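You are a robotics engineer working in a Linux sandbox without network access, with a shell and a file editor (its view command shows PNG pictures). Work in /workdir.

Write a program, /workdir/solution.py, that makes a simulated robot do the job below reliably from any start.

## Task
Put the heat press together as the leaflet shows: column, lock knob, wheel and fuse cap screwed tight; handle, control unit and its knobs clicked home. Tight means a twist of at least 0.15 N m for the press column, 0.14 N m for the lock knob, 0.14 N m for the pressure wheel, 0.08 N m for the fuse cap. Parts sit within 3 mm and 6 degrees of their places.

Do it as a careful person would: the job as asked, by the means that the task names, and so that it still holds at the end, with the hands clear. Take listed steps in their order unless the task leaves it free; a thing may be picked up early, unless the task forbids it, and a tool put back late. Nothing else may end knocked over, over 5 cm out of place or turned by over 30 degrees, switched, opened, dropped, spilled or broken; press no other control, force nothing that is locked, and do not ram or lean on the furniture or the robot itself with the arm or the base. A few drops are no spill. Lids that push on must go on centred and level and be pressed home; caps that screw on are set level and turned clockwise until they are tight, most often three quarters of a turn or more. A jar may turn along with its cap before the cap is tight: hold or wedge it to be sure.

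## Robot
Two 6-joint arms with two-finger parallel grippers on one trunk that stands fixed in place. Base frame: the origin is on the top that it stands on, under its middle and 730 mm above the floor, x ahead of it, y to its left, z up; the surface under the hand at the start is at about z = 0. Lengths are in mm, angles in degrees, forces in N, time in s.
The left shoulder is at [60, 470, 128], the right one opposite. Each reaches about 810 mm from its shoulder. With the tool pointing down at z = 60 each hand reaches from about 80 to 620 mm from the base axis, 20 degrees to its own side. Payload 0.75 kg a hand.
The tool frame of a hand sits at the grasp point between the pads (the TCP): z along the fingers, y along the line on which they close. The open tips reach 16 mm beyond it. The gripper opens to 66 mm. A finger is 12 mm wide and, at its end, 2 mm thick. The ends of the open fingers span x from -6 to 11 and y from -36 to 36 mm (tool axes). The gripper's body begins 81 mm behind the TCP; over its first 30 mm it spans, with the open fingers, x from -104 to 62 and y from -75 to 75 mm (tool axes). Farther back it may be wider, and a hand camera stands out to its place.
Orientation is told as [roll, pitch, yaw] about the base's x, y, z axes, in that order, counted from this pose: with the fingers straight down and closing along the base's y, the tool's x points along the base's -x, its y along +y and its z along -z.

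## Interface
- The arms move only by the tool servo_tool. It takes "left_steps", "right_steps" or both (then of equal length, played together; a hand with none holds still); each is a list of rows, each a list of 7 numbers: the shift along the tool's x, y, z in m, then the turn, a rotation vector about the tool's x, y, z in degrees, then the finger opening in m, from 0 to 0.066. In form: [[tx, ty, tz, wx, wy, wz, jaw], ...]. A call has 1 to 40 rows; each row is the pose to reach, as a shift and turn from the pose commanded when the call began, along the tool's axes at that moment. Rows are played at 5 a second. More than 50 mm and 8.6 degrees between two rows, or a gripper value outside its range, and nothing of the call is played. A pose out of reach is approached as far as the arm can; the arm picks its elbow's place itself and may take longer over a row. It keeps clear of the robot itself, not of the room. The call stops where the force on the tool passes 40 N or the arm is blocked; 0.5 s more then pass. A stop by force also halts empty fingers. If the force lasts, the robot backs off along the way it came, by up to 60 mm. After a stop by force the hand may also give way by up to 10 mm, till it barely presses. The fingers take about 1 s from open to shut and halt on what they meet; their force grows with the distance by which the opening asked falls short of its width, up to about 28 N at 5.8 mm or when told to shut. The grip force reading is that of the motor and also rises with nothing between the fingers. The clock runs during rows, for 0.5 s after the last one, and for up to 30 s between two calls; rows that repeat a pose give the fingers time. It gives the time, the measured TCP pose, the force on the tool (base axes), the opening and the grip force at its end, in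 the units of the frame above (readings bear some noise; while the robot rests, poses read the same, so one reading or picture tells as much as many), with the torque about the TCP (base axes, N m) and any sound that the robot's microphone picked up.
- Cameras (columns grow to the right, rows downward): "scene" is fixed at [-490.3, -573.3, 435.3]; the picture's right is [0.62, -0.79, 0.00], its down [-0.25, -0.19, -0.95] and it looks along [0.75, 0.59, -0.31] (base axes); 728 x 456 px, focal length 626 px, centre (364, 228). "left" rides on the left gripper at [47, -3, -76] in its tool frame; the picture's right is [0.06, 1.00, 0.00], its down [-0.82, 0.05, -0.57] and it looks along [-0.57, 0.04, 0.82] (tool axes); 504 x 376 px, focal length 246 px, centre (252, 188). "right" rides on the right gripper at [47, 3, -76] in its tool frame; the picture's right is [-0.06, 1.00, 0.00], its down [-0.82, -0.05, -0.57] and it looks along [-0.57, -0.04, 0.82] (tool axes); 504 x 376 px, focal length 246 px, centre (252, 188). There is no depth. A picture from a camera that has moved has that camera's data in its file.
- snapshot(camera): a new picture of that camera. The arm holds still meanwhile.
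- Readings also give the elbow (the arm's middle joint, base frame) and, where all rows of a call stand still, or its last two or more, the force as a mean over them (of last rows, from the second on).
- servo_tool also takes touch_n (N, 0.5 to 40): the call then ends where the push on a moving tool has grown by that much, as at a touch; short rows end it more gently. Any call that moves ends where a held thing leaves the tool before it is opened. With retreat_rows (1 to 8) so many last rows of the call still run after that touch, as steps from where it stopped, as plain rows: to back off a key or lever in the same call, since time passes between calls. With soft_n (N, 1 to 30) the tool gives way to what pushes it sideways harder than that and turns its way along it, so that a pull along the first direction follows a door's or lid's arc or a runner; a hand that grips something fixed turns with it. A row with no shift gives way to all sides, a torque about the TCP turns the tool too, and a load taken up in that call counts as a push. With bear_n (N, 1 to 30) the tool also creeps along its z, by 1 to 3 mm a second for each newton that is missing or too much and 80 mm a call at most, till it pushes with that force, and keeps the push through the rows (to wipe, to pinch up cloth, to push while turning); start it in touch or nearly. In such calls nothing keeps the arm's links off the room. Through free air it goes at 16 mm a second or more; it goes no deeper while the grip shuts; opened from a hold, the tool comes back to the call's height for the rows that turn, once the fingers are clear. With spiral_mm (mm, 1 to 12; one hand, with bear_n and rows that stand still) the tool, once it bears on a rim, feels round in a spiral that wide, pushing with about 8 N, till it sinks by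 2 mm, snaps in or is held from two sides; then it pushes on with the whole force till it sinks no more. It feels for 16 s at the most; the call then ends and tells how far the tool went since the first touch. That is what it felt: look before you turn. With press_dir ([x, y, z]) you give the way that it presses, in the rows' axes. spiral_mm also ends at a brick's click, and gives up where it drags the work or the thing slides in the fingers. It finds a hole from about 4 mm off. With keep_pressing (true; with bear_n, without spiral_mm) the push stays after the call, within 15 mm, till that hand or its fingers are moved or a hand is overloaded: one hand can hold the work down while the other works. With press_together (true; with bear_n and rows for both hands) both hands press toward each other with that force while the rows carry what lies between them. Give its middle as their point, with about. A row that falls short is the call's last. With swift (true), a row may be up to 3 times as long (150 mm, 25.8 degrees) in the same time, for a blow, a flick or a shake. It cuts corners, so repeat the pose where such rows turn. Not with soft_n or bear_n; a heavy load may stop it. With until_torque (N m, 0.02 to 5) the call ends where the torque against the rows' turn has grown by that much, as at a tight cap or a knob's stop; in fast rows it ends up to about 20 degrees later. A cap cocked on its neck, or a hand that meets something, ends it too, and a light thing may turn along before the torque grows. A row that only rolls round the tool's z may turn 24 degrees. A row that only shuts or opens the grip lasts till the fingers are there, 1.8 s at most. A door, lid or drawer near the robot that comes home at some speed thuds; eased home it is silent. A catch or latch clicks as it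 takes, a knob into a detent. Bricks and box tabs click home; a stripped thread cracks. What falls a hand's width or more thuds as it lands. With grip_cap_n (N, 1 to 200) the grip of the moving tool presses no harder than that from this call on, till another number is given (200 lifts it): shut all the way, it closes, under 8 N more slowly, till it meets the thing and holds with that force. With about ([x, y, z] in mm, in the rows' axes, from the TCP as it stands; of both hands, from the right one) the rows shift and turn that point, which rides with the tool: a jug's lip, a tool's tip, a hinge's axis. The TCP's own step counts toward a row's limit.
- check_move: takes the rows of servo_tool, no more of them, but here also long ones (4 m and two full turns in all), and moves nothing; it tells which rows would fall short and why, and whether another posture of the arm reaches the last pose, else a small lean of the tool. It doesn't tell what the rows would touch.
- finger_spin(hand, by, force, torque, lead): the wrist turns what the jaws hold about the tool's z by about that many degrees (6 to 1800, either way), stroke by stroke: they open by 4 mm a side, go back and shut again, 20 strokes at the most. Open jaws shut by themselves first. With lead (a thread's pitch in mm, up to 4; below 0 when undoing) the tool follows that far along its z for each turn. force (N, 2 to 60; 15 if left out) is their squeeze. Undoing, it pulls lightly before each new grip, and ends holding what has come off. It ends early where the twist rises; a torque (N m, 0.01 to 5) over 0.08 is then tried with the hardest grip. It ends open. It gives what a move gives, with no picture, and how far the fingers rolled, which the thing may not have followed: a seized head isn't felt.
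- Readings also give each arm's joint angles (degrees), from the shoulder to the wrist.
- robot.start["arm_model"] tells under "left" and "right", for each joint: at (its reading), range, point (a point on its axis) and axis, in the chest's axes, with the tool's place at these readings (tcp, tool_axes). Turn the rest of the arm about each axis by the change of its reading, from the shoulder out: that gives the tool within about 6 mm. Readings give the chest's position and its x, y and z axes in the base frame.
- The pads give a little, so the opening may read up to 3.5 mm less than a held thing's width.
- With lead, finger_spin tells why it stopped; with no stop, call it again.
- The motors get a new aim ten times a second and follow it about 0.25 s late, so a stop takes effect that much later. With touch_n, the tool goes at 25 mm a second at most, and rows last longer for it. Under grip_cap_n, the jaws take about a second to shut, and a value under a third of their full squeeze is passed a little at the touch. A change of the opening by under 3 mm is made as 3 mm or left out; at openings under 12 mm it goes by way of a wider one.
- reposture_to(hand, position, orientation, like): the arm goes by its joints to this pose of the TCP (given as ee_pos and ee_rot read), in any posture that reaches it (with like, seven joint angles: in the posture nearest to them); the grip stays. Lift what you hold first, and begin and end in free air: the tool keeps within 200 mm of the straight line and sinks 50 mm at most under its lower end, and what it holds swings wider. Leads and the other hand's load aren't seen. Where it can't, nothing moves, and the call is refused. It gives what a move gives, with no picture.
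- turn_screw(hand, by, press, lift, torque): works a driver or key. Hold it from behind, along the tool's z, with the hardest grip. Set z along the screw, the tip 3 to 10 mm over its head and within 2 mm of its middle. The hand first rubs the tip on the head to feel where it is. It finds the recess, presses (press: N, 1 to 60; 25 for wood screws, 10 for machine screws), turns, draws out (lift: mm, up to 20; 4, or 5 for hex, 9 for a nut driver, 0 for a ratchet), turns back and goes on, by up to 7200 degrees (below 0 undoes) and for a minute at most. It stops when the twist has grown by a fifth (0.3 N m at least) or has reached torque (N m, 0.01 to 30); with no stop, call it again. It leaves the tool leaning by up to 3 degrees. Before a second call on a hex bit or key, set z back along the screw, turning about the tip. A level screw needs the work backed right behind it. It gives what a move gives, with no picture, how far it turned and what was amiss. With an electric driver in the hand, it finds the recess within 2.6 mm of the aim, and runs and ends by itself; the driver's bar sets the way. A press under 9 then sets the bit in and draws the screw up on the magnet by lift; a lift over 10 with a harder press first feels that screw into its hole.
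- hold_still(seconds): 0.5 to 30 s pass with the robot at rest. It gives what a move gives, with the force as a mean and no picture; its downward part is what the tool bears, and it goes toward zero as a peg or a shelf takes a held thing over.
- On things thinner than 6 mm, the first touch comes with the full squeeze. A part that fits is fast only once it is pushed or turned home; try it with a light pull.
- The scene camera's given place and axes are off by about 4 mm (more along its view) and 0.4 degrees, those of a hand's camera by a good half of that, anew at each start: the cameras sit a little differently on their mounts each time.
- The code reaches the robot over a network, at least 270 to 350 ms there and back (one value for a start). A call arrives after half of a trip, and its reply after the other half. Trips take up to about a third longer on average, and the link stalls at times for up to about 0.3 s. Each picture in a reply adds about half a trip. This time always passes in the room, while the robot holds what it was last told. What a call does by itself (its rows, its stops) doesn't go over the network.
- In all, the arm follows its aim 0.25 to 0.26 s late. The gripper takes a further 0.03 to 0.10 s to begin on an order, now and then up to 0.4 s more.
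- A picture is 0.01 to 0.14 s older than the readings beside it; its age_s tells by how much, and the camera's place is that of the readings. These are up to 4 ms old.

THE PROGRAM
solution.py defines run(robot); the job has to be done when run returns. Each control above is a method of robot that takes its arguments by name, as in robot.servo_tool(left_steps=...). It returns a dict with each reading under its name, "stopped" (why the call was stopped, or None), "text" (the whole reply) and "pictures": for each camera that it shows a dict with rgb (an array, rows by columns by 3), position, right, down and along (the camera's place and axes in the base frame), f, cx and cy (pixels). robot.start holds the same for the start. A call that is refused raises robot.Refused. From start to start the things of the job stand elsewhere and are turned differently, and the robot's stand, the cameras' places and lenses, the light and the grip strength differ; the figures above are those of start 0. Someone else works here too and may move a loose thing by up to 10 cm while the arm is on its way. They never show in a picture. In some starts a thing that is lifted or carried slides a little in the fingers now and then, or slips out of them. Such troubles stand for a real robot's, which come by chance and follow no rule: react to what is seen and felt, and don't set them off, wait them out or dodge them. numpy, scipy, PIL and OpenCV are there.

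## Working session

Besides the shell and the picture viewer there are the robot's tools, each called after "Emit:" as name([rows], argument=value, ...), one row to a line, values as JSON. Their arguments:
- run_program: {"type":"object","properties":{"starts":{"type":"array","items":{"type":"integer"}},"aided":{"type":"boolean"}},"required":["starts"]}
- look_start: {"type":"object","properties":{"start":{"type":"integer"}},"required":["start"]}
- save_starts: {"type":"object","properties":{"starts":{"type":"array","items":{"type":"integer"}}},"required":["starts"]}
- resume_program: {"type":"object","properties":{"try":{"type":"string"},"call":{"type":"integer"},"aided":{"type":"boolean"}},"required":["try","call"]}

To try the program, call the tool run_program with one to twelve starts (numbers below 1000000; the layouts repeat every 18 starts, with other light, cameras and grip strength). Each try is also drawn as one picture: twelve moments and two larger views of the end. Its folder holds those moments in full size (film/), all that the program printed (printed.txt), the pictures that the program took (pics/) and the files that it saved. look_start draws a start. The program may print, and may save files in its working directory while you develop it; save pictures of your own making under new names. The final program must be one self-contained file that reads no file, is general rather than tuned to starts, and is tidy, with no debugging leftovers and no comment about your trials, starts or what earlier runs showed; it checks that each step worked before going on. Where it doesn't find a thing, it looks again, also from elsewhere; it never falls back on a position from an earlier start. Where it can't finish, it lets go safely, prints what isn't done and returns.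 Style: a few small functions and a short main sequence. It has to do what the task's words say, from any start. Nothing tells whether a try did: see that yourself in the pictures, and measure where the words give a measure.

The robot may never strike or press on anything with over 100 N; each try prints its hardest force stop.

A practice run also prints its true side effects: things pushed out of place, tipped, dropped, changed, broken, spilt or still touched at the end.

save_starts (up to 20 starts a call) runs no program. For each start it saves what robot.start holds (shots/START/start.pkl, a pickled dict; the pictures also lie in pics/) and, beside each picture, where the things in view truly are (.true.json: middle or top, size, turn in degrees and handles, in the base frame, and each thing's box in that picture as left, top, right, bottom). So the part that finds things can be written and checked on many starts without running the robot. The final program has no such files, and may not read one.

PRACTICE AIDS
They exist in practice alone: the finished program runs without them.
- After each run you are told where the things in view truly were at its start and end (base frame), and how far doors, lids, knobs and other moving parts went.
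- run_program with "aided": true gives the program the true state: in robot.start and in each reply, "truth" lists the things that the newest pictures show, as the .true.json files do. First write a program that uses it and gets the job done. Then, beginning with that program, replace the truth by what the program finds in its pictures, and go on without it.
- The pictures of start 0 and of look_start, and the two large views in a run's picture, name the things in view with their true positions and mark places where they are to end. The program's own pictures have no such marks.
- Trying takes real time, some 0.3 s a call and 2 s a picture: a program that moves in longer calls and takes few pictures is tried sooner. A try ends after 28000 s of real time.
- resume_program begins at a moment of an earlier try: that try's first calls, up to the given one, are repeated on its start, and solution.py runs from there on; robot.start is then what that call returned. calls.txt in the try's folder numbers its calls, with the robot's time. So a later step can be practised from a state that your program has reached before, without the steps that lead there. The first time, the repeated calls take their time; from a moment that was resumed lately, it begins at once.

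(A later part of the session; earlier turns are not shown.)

```bash
cd /workdir && wc -l src/* && cat src/a_geom.py src/e_hand.py
```

```text
  125 src/a_geom.py
   63 src/b_shape.py
  114 src/c_parts.py
  211 src/d_fit.py
  239 src/e_hand.py
  114 src/f_scene.py
  292 src/g_plan.py
  228 src/h_work.py
  217 src/i_find.py
   96 src/j_main.py
 1699 total
"""Puts the heat press together in the order of its leaflet.

Lengths are in mm and angles in degrees; a pose is a 4 x 4 matrix. Every part is found in the
hand cameras' pictures by fitting its outline, and the same fits correct the arms' readings.
"""
from contextlib import suppress
from dataclasses import dataclass, field
from itertools import groupby, islice, product

import cv2
import numpy as np
from scipy.spatial.transform import Rotation

# ---------------------------------------------------------------- poses

RAD = np.pi / 180
UP = np.array([0., 0., 1.])
norm = np.linalg.norm


def rotation(vector):
    return cv2.Rodrigues(np.asarray(vector, float) * RAD)[0]


def rotation_vector(matrix):
    return Rotation.from_matrix(matrix[:3, :3]).as_rotvec(degrees=True)


def pose(place=(0, 0, 0), axes=np.eye(3)):
    result = np.eye(4)
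    result[:3, :3], result[:3, 3] = axes, place
    return result


def shift(x=0., y=0., z=0.):
    return pose((x, y, z))


def turn(x=0., y=0., z=0.):
    return pose(axes=rotation((x, y, z)))


def inverse(frame):
    return pose(-frame[:3, :3].T @ frame[:3, 3], frame[:3, :3].T)


def apply(frame, points):
    return np.asarray(points) @ frame[:3, :3].T + frame[:3, 3]


def from_twist(twist):
    return pose(twist[:3], rotation(twist[3:]))


def to_twist(frame):
    return np.r_[frame[:3, 3], rotation_vector(frame)]


def unit(vectors):
    return vectors / (norm(vectors, axis=-1, keepdims=True) + 1e-12)


def heading(vector):
    return np.arctan2(vector[1], vector[0]) / RAD


def angle_between(a, b):
    return np.arccos(np.clip(unit(a) @ unit(b), -1, 1)) / RAD


def spread(sigmas, frame=np.eye(4)):
    """Covariance of a twist of the frame, from deviations along and about the outer axes."""
    axes = np.kron(np.eye(2), frame[:3, :3])
    return axes.T @ np.diag(np.square(sigmas, dtype=float)) @ axes


# ---------------------------------------------------------------- kinematics

UPPER_ARM, UPPER_ARM_BEND, FOREARM, WRIST_TO_TCP = 305.85, 11.23, 300., 199.8
# The joints are kept off their stops, the straight elbow and the straight wrist.
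JOINT_RANGE = np.array([[-170, -100, 20, -120, 8, -173], [170, 68, 176, 120, 125, 173]])
SIGN = {"left": -1, "right": 1}
SHOULDER = {side: np.array([60., -470. * sign, 128.]) for side, sign in SIGN.items()}
TOOL_DOWN = turn(y=180)


def joint_frames(side, q):
    """The frames behind the six joints, and the tool's."""
    sign = SIGN[side]
    waist = pose(SHOULDER[side]) @ turn(z=sign * q[0])
    upper = waist @ turn(y=q[1] + UPPER_ARM_BEND)
    fore = upper @ shift(z=UPPER_ARM) @ turn(y=q[2] - UPPER_ARM_BEND)
    roll = fore @ shift(z=FOREARM) @ turn(z=sign * q[3])
    pitch = roll @ turn(y=q[4])
    spin = pitch @ turn(z=sign * q[5])
    return np.array([waist, upper, fore, roll, pitch, spin, spin @ shift(z=WRIST_TO_TCP)])


def joint_angles(side, tool):
    """The elbow-up posture for a tool pose; the elbow comes out straight if it is too far."""
    wrist = tool[:3, 3] - WRIST_TO_TCP * tool[:3, 2] - SHOULDER[side]
    span = norm(wrist)
    lean = np.arctan2(np.hypot(*wrist[:2]), wrist[2]) / RAD
    lift, drop = (np.arccos(min((a * a + span * span - b * b) / (2 * a * span), 1)) / RAD
                  for a, b in ((UPPER_ARM, FOREARM), (FOREARM, UPPER_ARM)))
    m = (rotation(UP * heading(wrist)) @ rotation((0, lean + drop, 0))).T @ tool[:3, :3]
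    sign = SIGN[side]
    return np.array([sign * heading(wrist), lean - lift - UPPER_ARM_BEND,
                     lift + drop + UPPER_ARM_BEND, sign * heading(m[:, 2]),
                     np.arccos(min(m[2, 2], 1)) / RAD, sign * heading((-m[2, 0], m[2, 1]))])


def within_range(q, margin=0):
    return bool(np.all(q > JOINT_RANGE[0] + margin) and np.all(q < JOINT_RANGE[1] - margin))


def comfortable(q):
    return within_range(q, np.array([7, 5, 15, 7, 7, 7]))


def read_pose(reply, side):
    axes = Rotation.from_euler("xyz", reply[side + "_ee_rot"], degrees=True).as_matrix()
    return pose(reply[side + "_ee_pos"], axes) @ TOOL_DOWN


# ---------------------------------------------------------------- the hands

PAD_POINT = np.array([4., 0., 9.])      # where the fingers hold a part, in the tool's frame
FINGERTIP = np.array([6., 0., 15.])
# An arm's errors: six joint offsets, then the twists of its shoulder and of its camera's mount.
ERROR_SIGMAS = np.array([.6, .6, .6, 3, 2, 3, 4, 4, 3, .6, .6, .3, 1.6, 1.6, 2.2, .2, .2, .2])
DRIFT_SIGMAS = np.r_[np.zeros(6), .4, .4, .15, np.zeros(9)]     # from one posture to the next
# By how much friction keeps each joint behind its command.
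JOINT_LAG = np.array([.15, .4, .2, .18, .3, .25])
JOINT_GIVE = np.array([1.33, .216, .252, 5.4, 1.55, 5.5])       # degrees for a N m


class Trouble(Exception):
    """A step did not go as planned."""


def picture_pose(picture):
    u, _, v = np.linalg.svd(np.column_stack([picture[k] for k in ("right", "down", "along")]))
    return pose(picture["position"], u @ v)


class Hand:
    """One arm, steered by its joints. Poses that it takes and gives are true ones, not readings."""

    def __init__(self, robot, side):
        self.robot, self.side, self.jaw, self.command = robot, side, 66., None
        self.errors, self.heard, self.shunned = np.zeros(18), "", []
        self.other = self.load = self.grasp = self.source = None
        self.given_mount = inverse(read_pose(robot.start, side)) \
            @ picture_pose(robot.start["pictures"][side])
        self.read(robot.start)

    @property
    def mount(self):
        return self.given_mount @ from_twist(self.errors[12:])

    @property
    def footing(self):
        return pose(SHOULDER[self.side]) @ from_twist(self.errors[6:12]) @ pose(-SHOULDER[self.side])

    @property
    def tool(self):
        return self.frames(self.q)[-1]

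    @property
    def clicked(self):
        return "heard: snap" in self.heard.split("heard: pop")[-1]

    def grips(self, part):
        return abs(self.width - part.width) < 4

    def frames(self, q):
        return self.footing @ joint_frames(self.side, q + self.errors[:6])

    def posture(self, tool):
        return joint_angles(self.side, inverse(self.footing) @ tool) - self.errors[:6]

    def error_jacobian(self, q, frame):
        """The twist of a frame that rides on the camera, for a unit of each of the arm's errors."""
        frames, sign, zero = self.frames(q), SIGN[self.side], np.zeros((3, 3))
        camera = frames[-1] @ self.mount
        joints = [sign * frames[k, :3, 2] if k in (0, 3, 5) else frames[k, :3, 1] for k in range(6)]
        axes = np.vstack([joints, zero, np.eye(3), zero, camera[:3, :3].T])
        pivots = np.vstack([frames[:6, :3, 3], [frames[0, :3, 3]] * 6, [camera[:3, 3]] * 6])
        slides = np.vstack([zero, zero, np.eye(3), zero, camera[:3, :3].T, zero])
        slides += np.cross(axes, frame[:3, 3] - pivots) * RAD
        return np.c_[slides @ frame[:3, :3], axes @ frame[:3, :3]].T

    def read(self, reply):
        self.q = joint_angles(self.side, read_pose(reply, self.side))
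        self.width, self.angles = reply[self.side + "_width"], list(reply[self.side + "_joint angles"])
        self.force = np.array(reply[self.side + "_wrist_force"])
        self.torque = np.array(reply[self.side + "_torque"])
        self.heard += reply["text"]

    def call(self, control, **arguments):
        try:
            reply = control(**arguments)
        except self.robot.Refused as refusal:
            raise Trouble(f"a move of the {self.side} hand was refused") from refusal
        self.read(reply)
        return reply

    def look(self):
        reply = self.robot.snapshot(camera=self.side)
        picture = reply["pictures"][self.side]
        self.heard += reply["text"]
        self.q = joint_angles(self.side, picture_pose(picture) @ inverse(self.given_mount))
        return View(self, picture, self.q)

    def levers(self, q, point):
        """How far a point of the tool moves for a degree of each joint."""
        frame = pose(apply(self.frames(q)[-1], point))
        return self.error_jacobian(q, frame)[:3, :6].T

    def give(self, q, point):
        """How far the joints give under a newton that pulls a point of the tool down."""
        return -JOINT_GIVE * self.levers(q, point)[:, 2] / RAD / 1000

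    def aim(self, q, motion):
        """The command under which the joints come to rest at q, moving in the given directions."""
        upper, fore = np.sin((q[1] + UPPER_ARM_BEND) * RAD), np.sin((q[1] + q[2]) * RAD)
        sag = np.array([0, 1.1 * upper + .65 * fore, .42 * fore, 0, 0, 0])
        if self.load:
            sag += self.load.weight * self.give(q, PAD_POINT)
        return q - sag + (JOINT_LAG + .5 * np.abs(sag)) * np.sign(motion)

    def take_command(self):
        """Makes the commanded pose known by commanding the present one anew."""
        command = self.aim(self.q, 0)
        tool = joint_frames(self.side, command)[-1]
        angles = Rotation.from_matrix((tool @ TOOL_DOWN)[:3, :3]).as_euler("xyz", degrees=True)
        self.call(self.robot.reposture_to, hand=self.side, position=tool[:3, 3].tolist(),
                  orientation=angles.tolist(), like=self.angles)
        self.command = command

    def steps(self, rows, jaw):
        """Joint commands as the robot takes them: as steps of the tool from the last command."""
        back = inverse(joint_frames(self.side, self.command)[-1])
        twists = [to_twist(back @ joint_frames(self.side, q)[-1]) for q in rows]
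        return {self.side + "_steps": [np.r_[t[:3] / 1000, t[3:], jaw / 1000].tolist() for t in twists]}

    def allows(self, tools, jaw):
        """Whether the robot would let the hand go to these poses, near as they are to its own body."""
        if self.command is None:
            self.take_command()
        rows = [self.posture(tool) for tool in tools]
        rows = self.between(self.command, rows[0], 150) + rows[1:]
        return "fall short" not in self.robot.check_move(**self.steps(rows, jaw))["text"]

    def play(self, commands, **options):
        """Plays joint commands, split into rows that are short enough. Tells why it stopped."""
        if self.command is None:
            self.take_command()
        rows = [self.command]
        for command in commands:
            rows += self.between(rows[-1], command, 48) or [command]
        for first in range(1, len(rows), 40):
            batch = rows[first:first + 40]
            reply = self.call(self.robot.servo_tool, **self.steps(batch, self.jaw), **options)
            if reply["stopped"] or "out of reach" in reply["text"]:
                self.other.command = None       # a stop resets the commands of both arms
                self.take_command()
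                return reply["stopped"] or "out of reach"
            self.command = batch[-1]
        played(self, rows)  #D
        return None

    def follow(self, postures, rest=3, bear=0.):
        """Moves through the postures, taking up each joint's friction and bearing down by some N."""
        path = np.array([self.q, *postures])
        motions = np.diff(path, axis=0) * (np.ptp(path, axis=0) > .03)
        commands = [self.aim(q, motion) + bear * self.give(q, PAD_POINT)
                    for q, motion in zip(path, [motions[0], *motions])]
        return self.play(commands + commands[-1:] * rest)

    def line(self, tool, pace=10.):
        """Moves the tool in a straight line, by pace mm a row."""
        start = self.tool
        twist = to_twist(inverse(start) @ tool)
        count = int(max(norm(twist[:3]) / pace, norm(twist[3:]) / 7)) + 1
        return self.follow([self.posture(start @ from_twist(twist * k / count))
                            for k in range(1, count + 1)])

    def between(self, start, goal, pace=42.):
        """Postures a row apart that turn all joints evenly from the start to the goal."""
        frames = [joint_frames(self.side, q)[-1] for q in np.linspace(start, goal, 5)]
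        steps = 4 * np.array([to_twist(inverse(a) @ b) for a, b in zip(frames, frames[1:])])
        degrees = pace / (2.2 if np.array_equal(start[:5], goal[:5]) else 5.8)
        count = max(norm(steps[:, :3], axis=1).max() / pace, norm(steps[:, 3:], axis=1).max() / degrees)
        return list(np.linspace(start, goal, int(np.ceil(count - 1e-6)) + 1)[1:])

    def lowered(self, q, depth):
        """The posture in which the shoulder alone has taken the tool down by so much."""
        return q - np.eye(6)[1] * depth / self.levers(q, PAD_POINT)[1, 2]

    def dip(self, depth):
        """Lowers the tool by the shoulder alone, with 10 N at most; the other joints stay as they are."""
        goal, most = self.lowered(self.q, depth), 10 * self.give(self.q, PAD_POINT)[1]
        self.follow(np.linspace(self.q, goal, 3 + int(abs(depth) / 2))[1:], rest=2)
        for _ in range(3):
            short = (goal - self.q)[1] * np.sign(depth)
            more = min(short, most - (self.command - self.aim(self.q, depth))[1] * np.sign(depth))
            if more > .12:
                self.play([self.command + np.eye(6)[1] * more * np.sign(depth)] * 3)

    def settle(self, target, point, tolerance):
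        """Nudges the wrist till a dip would bring a point of the tool down on the target."""
        for _ in range(8):
            levers = self.levers(self.q, point)
            slant = (np.eye(3) - np.outer(UP, levers[1] / levers[1, 2]))[:, :2]
            levers, miss = levers @ slant, (apply(self.tool, point) - target) @ slant
            settling(miss, _, tolerance)  #D
            if norm(miss) < tolerance:
                return
            if norm(miss) > 3:
                self.line(shift(*-miss) @ self.tool)
                continue
            eager = levers * np.array([.002, 0, .002, 1, 1, 0])[:, None]
            motion = eager @ np.linalg.solve(levers.T @ eager + .01 * np.eye(2), -miss)
            motion *= np.abs(motion) * norm(levers, axis=1) > .15
            goal = self.q + motion
            if self.play([self.aim(goal, motion)] * 4 + [self.aim(goal, 0)]):
                return

    def hover(self, tool, height, point, tolerance):
        """Goes to where a dip by about the height will bring the tool to this pose."""
        with suppress(Trouble):     # the commanded pose drifts a little from call to call
            self.take_command()
        above = self.frames(self.lowered(self.posture(tool), -height))[-1]
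        miss = apply(above, point) - apply(self.tool, point)
        if max(norm(miss[:2]) / 3, abs(miss[2]) / 3, norm(rotation_vector(inverse(above) @ self.tool))) > 1:
            self.line(above, pace=5)
        if (sunk := (above - self.tool)[2, 3]) > 3:
            self.dip(-sunk)
        self.settle(apply(tool, point), point, tolerance)

    def push(self, point, bottom, most=32):
        """Presses a point of the tool straight down, as hard as it takes, till it snaps or is at the bottom."""
        start, force = self.tool, -4 * UP
        miss = apply(start, point) - bottom
        while miss[2] > 0 and -force[2] <= most and not self.clicked:
            q = self.posture(pose(bottom + miss[2] * UP - apply(start, point)) @ start)
            levers = self.levers(q, point)
            give = JOINT_GIVE[:, None] * levers / RAD / 1000
            goal = self.aim(q, -give[:, 2].round(3)) + give @ force
            if self.play([*np.linspace(self.command, goal, 4)[1:], goal, goal]):
                break
            before, miss = miss[2], apply(self.tool, point) - bottom
            P("   push", force, self.force, miss)  #D
            aside = .85 * force[:2] - .6 * np.linalg.solve((levers.T @ give)[:2, :2], miss[:2])
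            force = np.r_[np.clip(aside, -4, 4), force[2] - 3 * (before - miss[2] < .7)]
        self.play(np.linspace(self.command, self.aim(self.q, 0), 5)[1:])

    def set_jaw(self, opening, **options):
        self.jaw = float(np.clip(opening, 0, 66))
        self.play([self.aim(self.q, 0)] * 5, **options)
```

```bash
cd /workdir && cat src/g_plan.py
```

```text
# ---------------------------------------------------------------- keeping clear

BLOCKED = 1000.
GRAZING = 150.
# What it costs to come within so many cells of a thing and so many mm below its top.
MARGINS, DEPTHS, MARGIN_COSTS = (0, 0, 1, 3, 7), np.c_[[13, 0, 0, 0, 0]], np.array([BLOCKED, GRAZING, 30, 5, 1.5])
OWN_SPACE = [(at[:2], 118, 155) for at in SHOULDER.values()] + [(np.zeros(2), 85, 900)]
PARKED = {side: shift(300, at[1], 260) @ TOOL_DOWN for side, at in SHOULDER.items()}


class Relief:
    """How high things stand on each cell of 2 mm, and within a few margins round it."""

    def __init__(self, scene, but=None):
        self.heights = np.zeros((900, 550), np.float32)
        hulls = [apply(frame, solid.corners) for shape, frame in scene.placed(but) for solid in shape]
        for hull in sorted(hulls, key=lambda hull: hull[:, 2].max()):
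            outline, top = cv2.convexHull(self.cells(hull)), hull[:, 2].max()
            cv2.fillConvexPoly(self.heights, outline, top)
            if top > 80 and cv2.contourArea(outline) < 25:      # a spike could slip between points
                cv2.polylines(self.heights, [outline], True, top, 3)
        self.layers = np.array([
            cv2.dilate(self.heights, cv2.getStructuringElement(cv2.MORPH_ELLIPSE, (2 * k + 1,) * 2))
            for k in MARGINS])

    @staticmethod
    def cells(points):
        return np.clip((points[:, :2] + (200, 900)) / 2, 0, (549, 899)).round().astype(np.int32)

    def under(self, points):
        x, y = self.cells(points).T
        return self.heights[y, x]

    def cost(self, points):
        """Nothing for points in the open, BLOCKED and more if any is deep in a thing."""
        x, y = self.cells(points).T
        inside = (self.layers[:, y, x] > points[:, 2] + DEPTHS).sum(1)
        return MARGIN_COSTS @ ((inside > 0) + inside / 20)


def lattice(xs, ys, zs):
    return np.array(list(product(xs, ys, zs)), float)


GRIPPER_BODY = np.vstack([
    lattice(np.linspace(-32, 32, 7), np.linspace(-78, 78, 16), (-76, -95, -112)),
    lattice(np.linspace(-110, -40, 8), np.linspace(-28, 28, 6), (-74, -100, -140)),
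    lattice(np.linspace(36, 70, 4), np.linspace(-22, 22, 5), (-62, -85, -105)),
    lattice(np.linspace(-38, 38, 5), np.linspace(-38, 38, 5), range(-130, -231, -20))])
FOREARM_BODY = lattice((-28, 28), np.linspace(-28, 28, 4), range(0, 281, 20))
ELBOW_BODY = lattice([-130], (-45, 45), [310])


def hand_points(opening):
    """Points all over the hand, in the tool's frame."""
    x, y, z = lattice(np.linspace(0, 1, 5), (0, .5, 1), (0, .08, .17, .3, .45, .6, .8, 1)).T
    blade = np.c_[-3 - 23 * z + x * (14 + 38 * z), opening / 2 + 7 * z + y * (2 + 28 * z), 15 - 78 * z]
    return np.vstack([blade, blade * (1, -1, 1), GRIPPER_BODY])


def arm_points(hand, q, points):
    """Where points of the hand, and the links behind it, are in a posture."""
    frames = hand.frames(q)
    return np.vstack([apply(frames[-1], points), apply(frames[2], FOREARM_BODY), apply(frames[1], ELBOW_BODY)])


def crowding(points):
    """How far points reach into the space that the robot may keep free round its feet and its mast."""
    return max(((radius - norm(points[:, :2] - at, axis=1)) * (points[:, 2] < height)).max(initial=0)
               for at, radius, height in OWN_SPACE)


def raised(hand, q, height):
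    """The posture with the hand so much higher, and drawn in if the arm is too short for that."""
    frames = joint_frames(hand.side, q)
    wrist = frames[4, :3, 3] - SHOULDER[hand.side]
    top = min(wrist[2] + height, max(wrist[2], 520))
    share = min(np.sqrt(max(585, norm(wrist)) ** 2 - top ** 2) / norm(wrist[:2]), 1)
    return np.clip(joint_angles(hand.side, pose(np.r_[share * wrist[:2], top] - wrist) @ frames[-1]), *JOINT_RANGE)


def swing(scene, hand, tool):
    """Swings the hand to a pose, raised and turned into the open on the way as far as things call for."""
    relief, goal, points = Relief(scene), hand.posture(tool), hand_points(max(hand.width, hand.jaw))
    if hand.load:
        points = np.vstack([points, apply(hand.grasp, hand.load.cloud)])

    def risk(start, end):
        swept = [arm_points(hand, q, points) for q in hand.between(start, end, 15)]
        return sum(relief.cost(each) + .05 * relief.cost(each - 15 * UP) + crowding(each) for each in swept)

    def ways_out(q):
        for height in (0, 30, 70, 120, 190, 280):
            top = raised(hand, q, height)
            turned = np.r_[np.clip(top[0], 10, 60), top[1:]]
            yield (cost := risk(q, top) + height / 50), [q, top]
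            if turned[0] != top[0]:
                yield cost + risk(top, turned) + 2, [q, top, turned]
            if cost > GRAZING and height > 30:
                low, aslant = raised(hand, q, 30), (top + turned) / 2
                yield risk(q, low) + risk(low, aslant) + height / 50, [q, low, aslant]

    routes = [(up + down, out, back) for (up, out), (down, back) in product(ways_out(hand.q), ways_out(goal))]
    least = np.inf
    for cost, out, back in sorted(routes, key=lambda route: route[0]):
        if cost < least and cost + (crossing := risk(out[-1], back[-1])) < least:
            least, danger, stops = cost + crossing, crossing, out + back[::-1]
    if least > 100: P("   travel risk", least, danger)  #D
    if danger > BLOCKED or not within_range(goal):
        hand.shunned += [hand.q, goal]
        raise Trouble(f"the {hand.side} hand has no free way")
    scene.loosen(hand, np.diag(DRIFT_SIGMAS ** 2))
    if hand.follow([q for leg in zip(stops, stops[1:]) for q in hand.between(*leg)] or [goal]):
        hand.shunned.append(goal)
        raise Trouble(f"the {hand.side} hand was stopped on its way")


def park(scene, hand):
    if norm((hand.tool - PARKED[hand.side])[:3, 3]) > 50:
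        swing(scene, hand, PARKED[hand.side])


def travel(scene, hand, tool):
    """Takes one hand to a pose, once the other is out of its way."""
    park(scene, hand.other)
    swing(scene, hand, tool)


# ---------------------------------------------------------------- choosing grasps and views

DETOUR_COST = 70.
SIGHT_LINE = rotation((0, -17, 0))[:, 2]


@dataclass(order=True)
class Plan:
    """A hand, a part's pose in its tool frame, and the part's poses where it is taken and left."""
    cost: float
    hand: Hand = field(compare=False)
    grasp: np.ndarray = field(compare=False)
    source: np.ndarray = field(compare=False)
    goal: np.ndarray = field(compare=False, default=None)


def grasps(part, leans):
    """A part's poses in the frame of a tool that leans from its axis, each with how far off its middle that grips."""
    sides = (0, 90) if part is HEAD else (0, 180) if part.turns == 1 else (0,)
    offsets = (0, -25, 25) if part.long and part is not HEAD else (0,)
    return [(inverse(shift(offset, 0, part.hold + 2 * abs(np.sin(lean * RAD))) @ turn(z=side) @ turn(y=-lean)
                     @ TOOL_DOWN @ pose(-PAD_POINT)), abs(offset))
            for offset, side, lean in product(offsets, sides, leans)]


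def headroom(part, frame):
    """How far the hand must rise from its grip to be clear of a part."""
    return apply(frame, part.corners)[:, 2].max() - apply(frame, part.hold * UP)[2] + 25


def stance_cost(hand, relief, tool, points, rise):
    """How awkward it is for the hand to come down to a pose from so far above it."""
    if tool[2, 2] > .1 or abs(tool[2, 1]) > .45 or not comfortable(low := hand.posture(tool)):
        return np.inf
    high = hand.posture(shift(z=rise) @ tool)
    if not comfortable(high) or np.abs(high - low).max() > 60:
        return np.inf
    body = arm_points(hand, low, points)
    by_mast = low[0] > 70 and relief.cost(arm_points(hand, raised(hand, low, 180), points)) > GRAZING
    setbacks = by_mast + sum(np.abs(high - q).max() < 25 for q in hand.shunned)
    return (relief.cost(body) + crowding(body) / 3 + angle_between(tool[:3, 2], -UP) / 2 + 50 * setbacks
            + 100 * abs(tool[2, 1]) + abs(low[3]) / 8 + abs(low[5]) / 30 + max(55 - high[2], 0) / 2)


def stances(scene, relief, part, frame, rise=0):
    """For each hand and grasp, the best way round to handle a part at this pose."""
    points, rise = hand_points(part.opening), max(rise, headroom(part, frame))

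    def allowed(plan):
        tool = plan.source @ inverse(plan.grasp)
        nearest = min((at - tool[:2, 3] for at, _, _ in OWN_SPACE), key=norm)
        tools = [shift(*5 * unit(nearest), z) @ tool for z in (rise, rise / 2, -3)]
        return not crowding(apply(tool, points)) or plan.hand.allows(tools, part.opening)

    def best(hand, grasp, offset):
        plans = sorted(Plan(stance_cost(hand, relief, frame @ spin @ inverse(grasp), points, rise) + 6 * offset,
                            hand, grasp, frame @ spin) for spin in part.spins)
        return next((plan for plan in plans[:4] if plan.cost < BLOCKED and allowed(plan)),
                    Plan(np.inf, hand, grasp, frame))

    return [best(hand, *each) for hand in scene.hands for each in grasps(part, range(-130, 131, 10))]


def link(takes, leaves, care):
    """The best move between two poses, from their stances; care weighs the second one."""
    return min(Plan(take.cost + care * leave.cost, take.hand, take.grasp, take.source, leave.source)
               for take, leave in zip(takes, leaves))


def attitudes(part):
    """The ways in which a part may rest on a level surface, upright first."""
    sides = [turn(y=90)] if part.turns > 4 else [turn(x=90), turn(x=-90)][:3 - part.turns]
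    lying = [side @ pose(-part.top / 2) for side in sides]
    return [np.eye(4)] + [shift(z=-apply(each, part.corners)[:, 2].min()) @ each for each in lying]


def resting_places(relief, part, frame):
    """Free level places for a part, upright or lying as it does, that are nearest to both arms."""
    spots = sorted(lattice(range(100, 480, 15), range(-270, 271, 15), [0]),
                   key=lambda spot: max(norm(spot - at) for at in SHOULDER.values()) + max(170 - norm(spot), 0))
    rests = [(np.eye(4), yaw) for yaw in range(0, 360 // part.turns, 30)]
    if frame[2, 2] < .5:
        lying = max(attitudes(part), key=lambda attitude: attitude[2, :3] @ frame[2, :3])
        rests += [(lying, yaw) for yaw in range(0, 360, 60)]
    for attitude, yaw in rests:
        reaches, taken = np.ptp(apply(attitude, part.corners), axis=0)[:2] / 2 + 12, []
        footprint = lattice(*(np.linspace(-reach, reach, int(reach)) for reach in reaches), [0])
        for spot in spots:
            if len(taken) < 4 and all(norm(spot - other) > 70 for other in taken):
                ground = relief.under(apply(pose(spot) @ turn(z=yaw), footprint))
                if np.ptp(ground) < 1 and ground[0] < 15:
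                    taken.append(spot)
                    yield pose(spot + ground[0] * UP) @ turn(z=yaw) @ attitude


def plan_move(scene, part):
    """The next move of a part, and whether that ends at its seat rather than at a change of grip."""
    relief = Relief(scene, but=part)
    takes = stances(scene, relief, part, scene.poses[part])
    fits = stances(scene, relief, part, shift(z=part.rest) @ scene.seat(part), part.entry - part.rest + 18)
    best = direct = link(takes, fits, 2)
    if direct.cost > DETOUR_COST + 40:
        for place in resting_places(relief, part, scene.poses[part]):
            rests = stances(scene, relief, part, place)
            detour = link(takes, rests, 1)
            detour.cost += link(rests, fits, 2).cost + DETOUR_COST
            best = min(best, detour)
    if best.cost > BLOCKED:
        raise Trouble(f"neither hand can take the {part.name} to its place")
    return best, best is direct


def plan_strokes(scene, part):
    """The hand, grasp and run of headings that allow the longest clockwise stroke on a part."""
    plans, relief, points = [], Relief(scene, but=part), hand_points(part.opening)
    axis = pose(scene.seat(part)[:3, 3])
    for hand, (grasp, _) in product(scene.hands, grasps(part, range(0, 50, 10))):
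        headings = heading(axis[:3, 3] - SHOULDER[hand.side]) + np.arange(161, -162, -7)
        for free, run in groupby(headings, lambda angle: GRAZING > stance_cost(
                hand, relief, axis @ turn(z=angle) @ inverse(grasp), points, headroom(part, axis))):
            run = list(run)
            plans.append((free * len(run) / (20 + angle_between(grasp[:3, 2], -UP)), hand, grasp, run))
    merit, *plan = max(plans, key=lambda plan: plan[0])
    if not merit:
        raise Trouble(f"neither hand can turn the {part.name}")
    return plan


def plan_press(scene, part):
    """The hand and the pose in which its closed fingertips stand best on top of a part."""
    relief, points = Relief(scene, but=part), hand_points(0)
    spot = (20, 18 * (CAP in scene.fitted), 47) if part is UNIT else part.top
    top = pose(apply(scene.seat(part), spot))
    tools = [top @ turn(z=angle) @ turn(y=-lean) @ TOOL_DOWN @ pose(-FINGERTIP)
             for angle, lean in product(range(0, 360, 15), range(0, 60, 10))]
    plan = min(Plan(stance_cost(hand, relief, tool, points, part.rest + 25), hand, None, tool)
               for hand, tool in product(scene.hands, tools))
    if plan.cost > BLOCKED:
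        raise Trouble(f"neither hand can press the {part.name}")
    return plan.hand, plan.source


def facing(hand, target, distance, lean, spin, roll=0):
    """The tool's pose in which its camera has the target in view, in front of the fingers."""
    return (pose(target) @ turn(z=heading(target - SHOULDER[hand.side])) @ turn(y=-lean) @ turn(x=roll)
            @ turn(z=spin) @ TOOL_DOWN @ pose(-hand.mount[:3, 3] - distance * SIGHT_LINE))


def viewpoints(scene, target, distance):
    """Stances from which a hand's camera sees the target from different sides, the handiest first."""
    plans, relief, points = [], Relief(scene), hand_points(66)
    for hand, lean, spin in product(scene.hands, (-40, -20, 0, 20, 40, 55), range(-150, 151, 30)):
        tool = facing(hand, target, distance, lean, spin)
        sunk = apply(tool, points) - 15 * UP
        cost = stance_cost(hand, relief, tool, points, 0) + relief.cost(sunk) + 10 * crowding(sunk)
        plans.append(Plan(cost + np.abs(hand.posture(tool) - hand.q).sum() / 12, hand, None, tool))
    used = []
    for plan in sorted(plans):
        along = plan.source[:3, :3] @ SIGHT_LINE
        if plan.cost < GRAZING + 30 and all(angle_between(along, other) > 20 for other in used):
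            used.append(along)
            yield plan.hand, plan.source
```

```bash
cd /workdir && cat src/h_work.py src/j_main.py
```

```text
# ---------------------------------------------------------------- taking and leaving parts

def sight_load(scene, hand, view):
    """Measures how the held part sits in the fingers, where it may have slid down or swung."""
    part, others, grasp = hand.load, scene.placed(), pose(-PAD_POINT) @ hand.grasp
    lever = np.array([to_twist(inverse(grasp) @ from_twist(step) @ grasp) for step in np.eye(6)]).T

    def attempt(drop=0., swung=0.):
        guess = shift(z=-drop) @ view.tool @ pose(PAD_POINT) @ turn(y=swung) @ grasp
        doubt = lever @ spread((.2, .5, .15, .7, 4 if swung else 1.5, .5)) @ lever.T
        return fit(view, part.shape, guess, doubt + spread((0, 0, drop / 10, 0, 0, 0), guess), others)

    if not hand.grips(part):
        raise Trouble(f"the {part.name} is not between the fingers")
    if part is PAD:     # the grip squashes its outline
        return
    result, slid = attempt(), [attempt(2.5), attempt(5)]
    if part.size.max() > 60 and result.quality < .75:
        slid += [attempt(drop) for drop in np.arange(10, part.top[2] - part.hold + 8, 5)]
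        slid += [attempt(swung=angle) for angle in (-9, 9)]
    slid = max(slid, key=lambda each: each.quality * each.good)
    if slid.good and slid.quality > result.quality + .1 + 4 / slid.count:
        P("   SLID", result.quality, slid.quality)  #D
        result = slid
    seen(scene, view, part, view.tool @ hand.grasp, result, "load")  #D
    if result.good:
        hand.grasp = inverse(view.tool) @ result.pose


def take_hold(scene, part, plan):
    """Closes the fingers on a part, after a last look at where it is. Gives its pose in the tool."""
    hand, to_tool = plan.hand, inverse(scene.poses[part]) @ plan.source @ inverse(plan.grasp)
    hand.jaw = part.opening
    travel(scene, hand, shift(z=headroom(part, plan.source)) @ scene.poses[part] @ to_tool)
    if not scene.sight(hand.look(), part).good:
        raise Trouble(f"the {part.name} is not where it was")
    tool = scene.poses[part] @ to_tool
    hand.hover(shift(z=headroom(part, plan.source) - 14) @ tool, 0, PAD_POINT, 1.2)
    if hand.line(shift(z=3) @ tool, pace=3) or (hand.tool - tool)[2, 3] > 8:
        hand.shunned.append(hand.q)
        raise Trouble(f"the fingers do not get down round the {part.name}")
    hand.settle(apply(tool, PAD_POINT), PAD_POINT, .8)
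    hand.dip((hand.tool - tool)[2, 3])
    scene.sight(hand.look(), part)
    P("   at grasp", to_twist(inverse(scene.poses[part] @ to_tool) @ hand.tool))  #D
    hand.set_jaw(0, grip_cap_n=part.squeeze)
    P("   width", hand.width)  #D
    if not hand.grips(part):
        raise Trouble(f"the fingers missed the {part.name}")
    miss = to_twist(inverse(hand.tool @ pose(PAD_POINT)) @ scene.poses[part] @ to_tool @ pose(PAD_POINT))
    centred = from_twist(miss * (1, 0, 1, 0, 1, 0))     # the fingers square the part between them
    return pose(PAD_POINT) @ centred @ pose(-PAD_POINT) @ plan.grasp


def pick(scene, part, plan):
    hand = plan.hand
    hand.grasp, hand.load = take_hold(scene, part, plan), part
    if part in scene.in_stand:
        scene.fixtures.append((part.stand, scene.poses[part]))
        scene.in_stand.remove(part)
    hand.source = hand.tool @ hand.grasp
    del scene.poses[part]
    hand.line(shift(z=30) @ hand.tool, pace=8)
    sight_load(scene, hand, hand.look())


def lower(scene, hand, goal, start, end):
    """Lowers the load from a height above a pose to another, and tells at which height it stuck."""
    part = hand.load
    reach = .3 * part.size[0] * part.long
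    ends, mouth = [(-reach, 0, 0), (reach, 0, 0)], ARM_HOLE * (part is ARM)

    def height():
        if part.long:       # a long part swings in the fingers if one of its ends catches
            sight_load(scene, hand, hand.look())
        return (apply(hand.tool @ hand.grasp, [*ends, mouth]) - apply(goal, [*ends, mouth]))[:, 2].max()

    hand.hover(shift(z=start) @ goal @ inverse(hand.grasp), 6, apply(hand.grasp, mouth), .35)
    slack = 2.2 if part is ARM else 3
    wanted = max(start - 2 * slack, end)
    hand.dip((apply(hand.tool @ hand.grasp, mouth) - apply(goal, mouth))[2] - wanted)
    reached = height()
    P("   dipped to %.1f/%.1f" % (reached, wanted), apply(hand.tool @ hand.grasp, mouth) - apply(goal, mouth))  #D
    while reached < wanted + slack and wanted > end and not hand.clicked:
        wanted, slack = max(wanted - 8, end), 5
        hand.line(shift(z=wanted) @ goal @ inverse(hand.grasp), pace=3)
        reached = height()
    return reached


def feel_in(scene, hand, from_seat, level, end):
    """Lowers the load past a level at which it may catch, feeling round the sighted place."""
    part, bottom = hand.load, max(end, 0)
    deep_enough = bottom + np.clip((level - bottom) / 2, 2, 8)
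    for attempt in range(9):
        view = hand.look()
        sight_load(scene, hand, view)
        for guide in part.bearers[::-1]:
            scene.sight(view, guide)
        aside = pose(rotation(137.5 * attempt * UP)[0] * .6 * attempt ** .5)
        level = min(lower(scene, hand, aside @ scene.seat(part) @ from_seat, level, end), level + 2)
        P("   peck", attempt, "stuck at %.1f" % level, (hand.tool @ hand.grasp - scene.seat(part))[:3, 3], hand.force)  #D
        if level < deep_enough or hand.clicked:
            return
        hand.dip(-6)
    raise Trouble(f"the {part.name} does not go into its place")


def insert(scene, hand, goal):
    """Puts the load on its carrier."""
    part, level = hand.load, hand.load.entry - hand.load.rest
    from_seat = inverse(scene.seat(part)) @ goal
    for angle in (60, -60) if part in (PLATEN, UNIT) else ():       # held square, these hide the base
        askance = shift(z=level + 50) @ goal @ turn(z=angle) @ inverse(hand.grasp)
        if stance_cost(hand, Relief(scene), askance, hand_points(hand.width), 0) < GRAZING:
            travel(scene, hand, askance)
            scene.sight(hand.look(), BASE)
    travel(scene, hand, shift(z=level + 18) @ scene.seat(part) @ from_seat @ inverse(hand.grasp))
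    if part is ARM:
        feel_in(scene, hand, from_seat, level, COLUMN_SHOULDER + 6)
    feel_in(scene, hand, from_seat, COLUMN_SHOULDER if part is ARM else level, -4)


def set_down(scene, hand, goal):
    travel(scene, hand, shift(z=25) @ goal @ inverse(hand.grasp))
    sight_load(scene, hand, hand.look())
    lower(scene, hand, goal, 0, -4)


def let_go(scene, hand, part):
    """Opens the fingers and takes them up clear of the part."""
    if hand.load:
        scene.put(part, hand.tool @ hand.grasp, (1, 1, 1.5, 1, 1, .1 if part.turns > 4 else 1))
    hand.load = None
    hand.set_jaw(part.opening)
    hand.line(shift(z=headroom(part, scene.poses[part])) @ hand.tool, pace=15)


# ---------------------------------------------------------------- fastening

def press_home(scene, part):
    """Presses on top of a part with the closed fingertips till it clicks or, if it is the fuse, is flush."""
    hand, tool = plan_press(scene, part)
    P("   press", hand.side, "lean %.0f" % angle_between(tool[:3, 2], -UP))  #D
    hand.jaw, hand.heard, from_seat = 0, "", inverse(scene.seat(part)) @ tool
    travel(scene, hand, shift(z=part.rest + 25) @ tool)
    scene.sight(hand.look(), part.carrier)
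    tool = scene.seat(part) @ from_seat
    for most in (32, 7) if part is FUSE else (32,):     # a light second touch shows that the tips didn't slip off
        hand.hover(shift(z=part.rest) @ tool, 5, FINGERTIP, .6)
        hand.push(FINGERTIP, apply(tool, FINGERTIP) - (1 if part is FUSE else 4) * UP, most)
    P("   home", hand.clicked, (hand.tool - tool)[2, 3])  #D
    home = (hand.tool - tool)[2, 3] < 2.5 if part is FUSE else hand.clicked
    hand.line(shift(z=25) @ hand.tool)
    if not home:
        hand.shunned.append(hand.q)
        raise Trouble(f"the {part.name} does not go home")
    scene.poses[part][2, 3] = scene.seat(part)[2, 3]
    scene.fast.add(part)


def resistance(twists):
    """The last twists that were read, less the wrist's own friction."""
    return np.array(twists[-4:]) - np.clip(np.median(twists), .03, .08)


def screw_tight(scene, part):
    """Turns a part clockwise, stroke by stroke, till the fingers slip on it."""
    hand, grasp, headings = plan_strokes(scene, part)
    P("   strokes", hand.side, angle_between(grasp[:3, 2], -UP).round(), len(headings) * 7)  #D

    def tool(angle):
        return pose(scene.poses[part][:3, 3]) @ turn(z=angle) @ inverse(grasp)

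    def turn_to(angles, bear):
        hand.follow([hand.posture(tool(angle)) for angle in angles], rest=1, bear=bear)

    hand.jaw, hand.heard, twists = part.opening, "", [0.]
    travel(scene, hand, shift(z=headroom(part, scene.poses[part])) @ tool(headings[0]))
    hand.hover(tool(headings[0]), 8, PAD_POINT, .8)
    for _ in range(int((part.rest / part.pitch + 3) * 360 / np.ptp(headings)) + 1):
        hand.settle(apply(tool(headings[0]), PAD_POINT), PAD_POINT, .6)
        if abs(above := (hand.tool - tool(headings[0]))[2, 3]) > 1:
            hand.dip(above)
        hand.set_jaw(0, grip_cap_n=part.squeeze)
        if not hand.grips(part):
            raise Trouble(f"the fingers missed the {part.name}")
        ahead = headings[1:]
        while ahead:
            count = 1 if resistance(twists)[-2:].max() > .09 else 6
            angles, ahead = ahead[:count], ahead[count:]
            scene.poses[part][2, 3] -= np.clip(scene.miss(part)[2], 0, part.pitch * 7 * len(angles) / 360)
            turn_to(angles, 3)
            twists.append(-hand.torque @ hand.tool[:3, 2])
            twisting(hand, not ahead)  #D
            if (resistance(twists) > .09).sum() > 2 and resistance(twists).max() > part.twist + .02:
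                twisting(hand, True)  #D
                scene.fast.add(part)
                let_go(scene, hand, part)
                if "heard: pop" in hand.heard and not hand.clicked:
                    press_home(scene, part.carrier)
                return
        hand.set_jaw(part.opening)
        turn_to(headings[-2::-1], 0)
    raise Trouble(f"the {part.name} does not get tight")


def square_head(scene):
    """Swings the arm and the head back over the platen, by the wheel, as often as they are off."""
    for _ in range(4):
        inspect(scene, HEAD, ARM, WHEEL, BASE)
        miss = scene.miss(HEAD)
        P("   head miss", miss)  #D
        if norm(miss[:2]) < 1.5 and abs(miss[5]) < 2.5:
            return
        plan = min(stances(scene, Relief(scene, but=WHEEL), WHEEL, scene.poses[WHEEL]))
        hand, seat = plan.hand, scene.seat(HEAD)
        if plan.cost > BLOCKED:
            break
        take_hold(scene, WHEEL, plan)
        tool = seat @ turn(z=-miss[5]) @ shift(*-miss[:2]) @ inverse(seat) @ hand.tool
        hand.line(tool, pace=1.5)
        hand.settle(apply(tool, PAD_POINT), PAD_POINT, .5)
        let_go(scene, hand, WHEEL)
        scene.disturb()
    raise Trouble("the heater head does not come square over the platen")


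# ---------------------------------------------------------------- the job

def bring(scene, part):
    """Takes a part to its seat, changing hands or grip on the way if need be."""
    for _ in range(4):
        find(scene, part)
        plan, final = plan_move(scene, part)
        hand = plan.hand
        P("#####", part.name, hand.side, "cost %.0f lean %.0f" % (plan.cost, angle_between(plan.grasp[:3, 2], -UP)), final or plan.goal[:3, 3])  #D
        pick(scene, part, plan)
        hand.heard = ""
        (insert if final else set_down)(scene, hand, plan.goal)
        if final and part.pressed:      # the fuse only as far as the fingers can follow it
            held = part.hold * UP
            hand.push(apply(hand.grasp, held), apply(scene.seat(part), held + (10 if part is FUSE else -4) * UP))
        let_go(scene, hand, part)
        if final:
            scene.fitted.append(part)
            scene.fast |= {part} if part.pressed and hand.clicked else set()
            return
    raise Trouble(f"no grip brings the {part.name} to its place")


def check_seated(scene, part, height):
    """Looks whether a part is in its place, or no more than so high above it."""
    scene.disturb()
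    scene.loosen(part, spread((.1, .1, 1.5, .1, .1, .1)))
    there, miss = inspect(scene, part, *part.bearers), scene.miss(part)
    P("   seated?", there, miss, tstr(_robot[0], part.name), tmiss(part))  #D
    if not there or norm(miss[:2]) > 3.5 or miss[2] > height + 3 or norm(miss[3:]) > 6:
        if part not in scene.fast:
            scene.fitted.remove(part)
        raise Trouble(f"the {part.name} does not sit in its place")
    middle, along = apply(scene.poses[part], part.top / 2), scene.poses[part][:3, 0]
    scene.put(part, pose(middle - part.top / 2) @ turn(z=heading(along)), (.6, .6, .5, .4, .4, .5))


def install(scene, part):
    """Puts a part in its place and makes it fast there."""
    if part not in scene.fitted:
        bring(scene, part)
    if part is FUSE:        # in its holder it can be felt, but not seen
        return press_home(scene, part)
    if (part.pressed or part.twist) and part not in scene.fast:
        check_seated(scene, part, part.rest)
        (press_home if part.pressed else screw_tight)(scene, part)
    check_seated(scene, part, 0)


def back_off(scene):
    """Puts down what is held, and takes the hands up and away."""
    for hand in scene.hands:
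        if hand.load and not hand.grips(hand.load):
            hand.load = None
        if not hand.load and norm((hand.tool - PARKED[hand.side])[:3, 3]) < 50:
            continue
        if not hand.load:
            hand.set_jaw(hand.width + 10)
        if within_range(hand.posture(shift(z=40) @ hand.tool)):
            hand.line(shift(z=40) @ hand.tool)
        if part := hand.load:
            set_down(scene, hand, hand.source)
            let_go(scene, hand, part)
        park(scene, hand)


def persist(scene, step, *arguments):
    """Tries a step up to five times."""
    for hand in scene.hands:
        hand.shunned = []
    for attempt in range(5):
        try:
            if attempt:
                back_off(scene)
            return step(scene, *arguments)
        except Trouble as trouble:
            P("!!!!! TROUBLE", _robot[0].n, trouble)  #D
            if attempt == 4:
                raise


def run(robot):
    scene, to_do = Scene(robot), list(LEAFLET_ORDER)
    try:
        persist(scene, find_all)
        for part in LEAFLET_ORDER:
            persist(scene, install, part)
            to_do.remove(part)
            if part in (LOCK, CAP):
                persist(scene, square_head)
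    except Trouble as trouble:
        print(f"Gave up: {trouble}. Not fitted: {', '.join(part.name for part in to_do) or 'nothing'}.")
    with suppress(Trouble):
        persist(scene, back_off)
```

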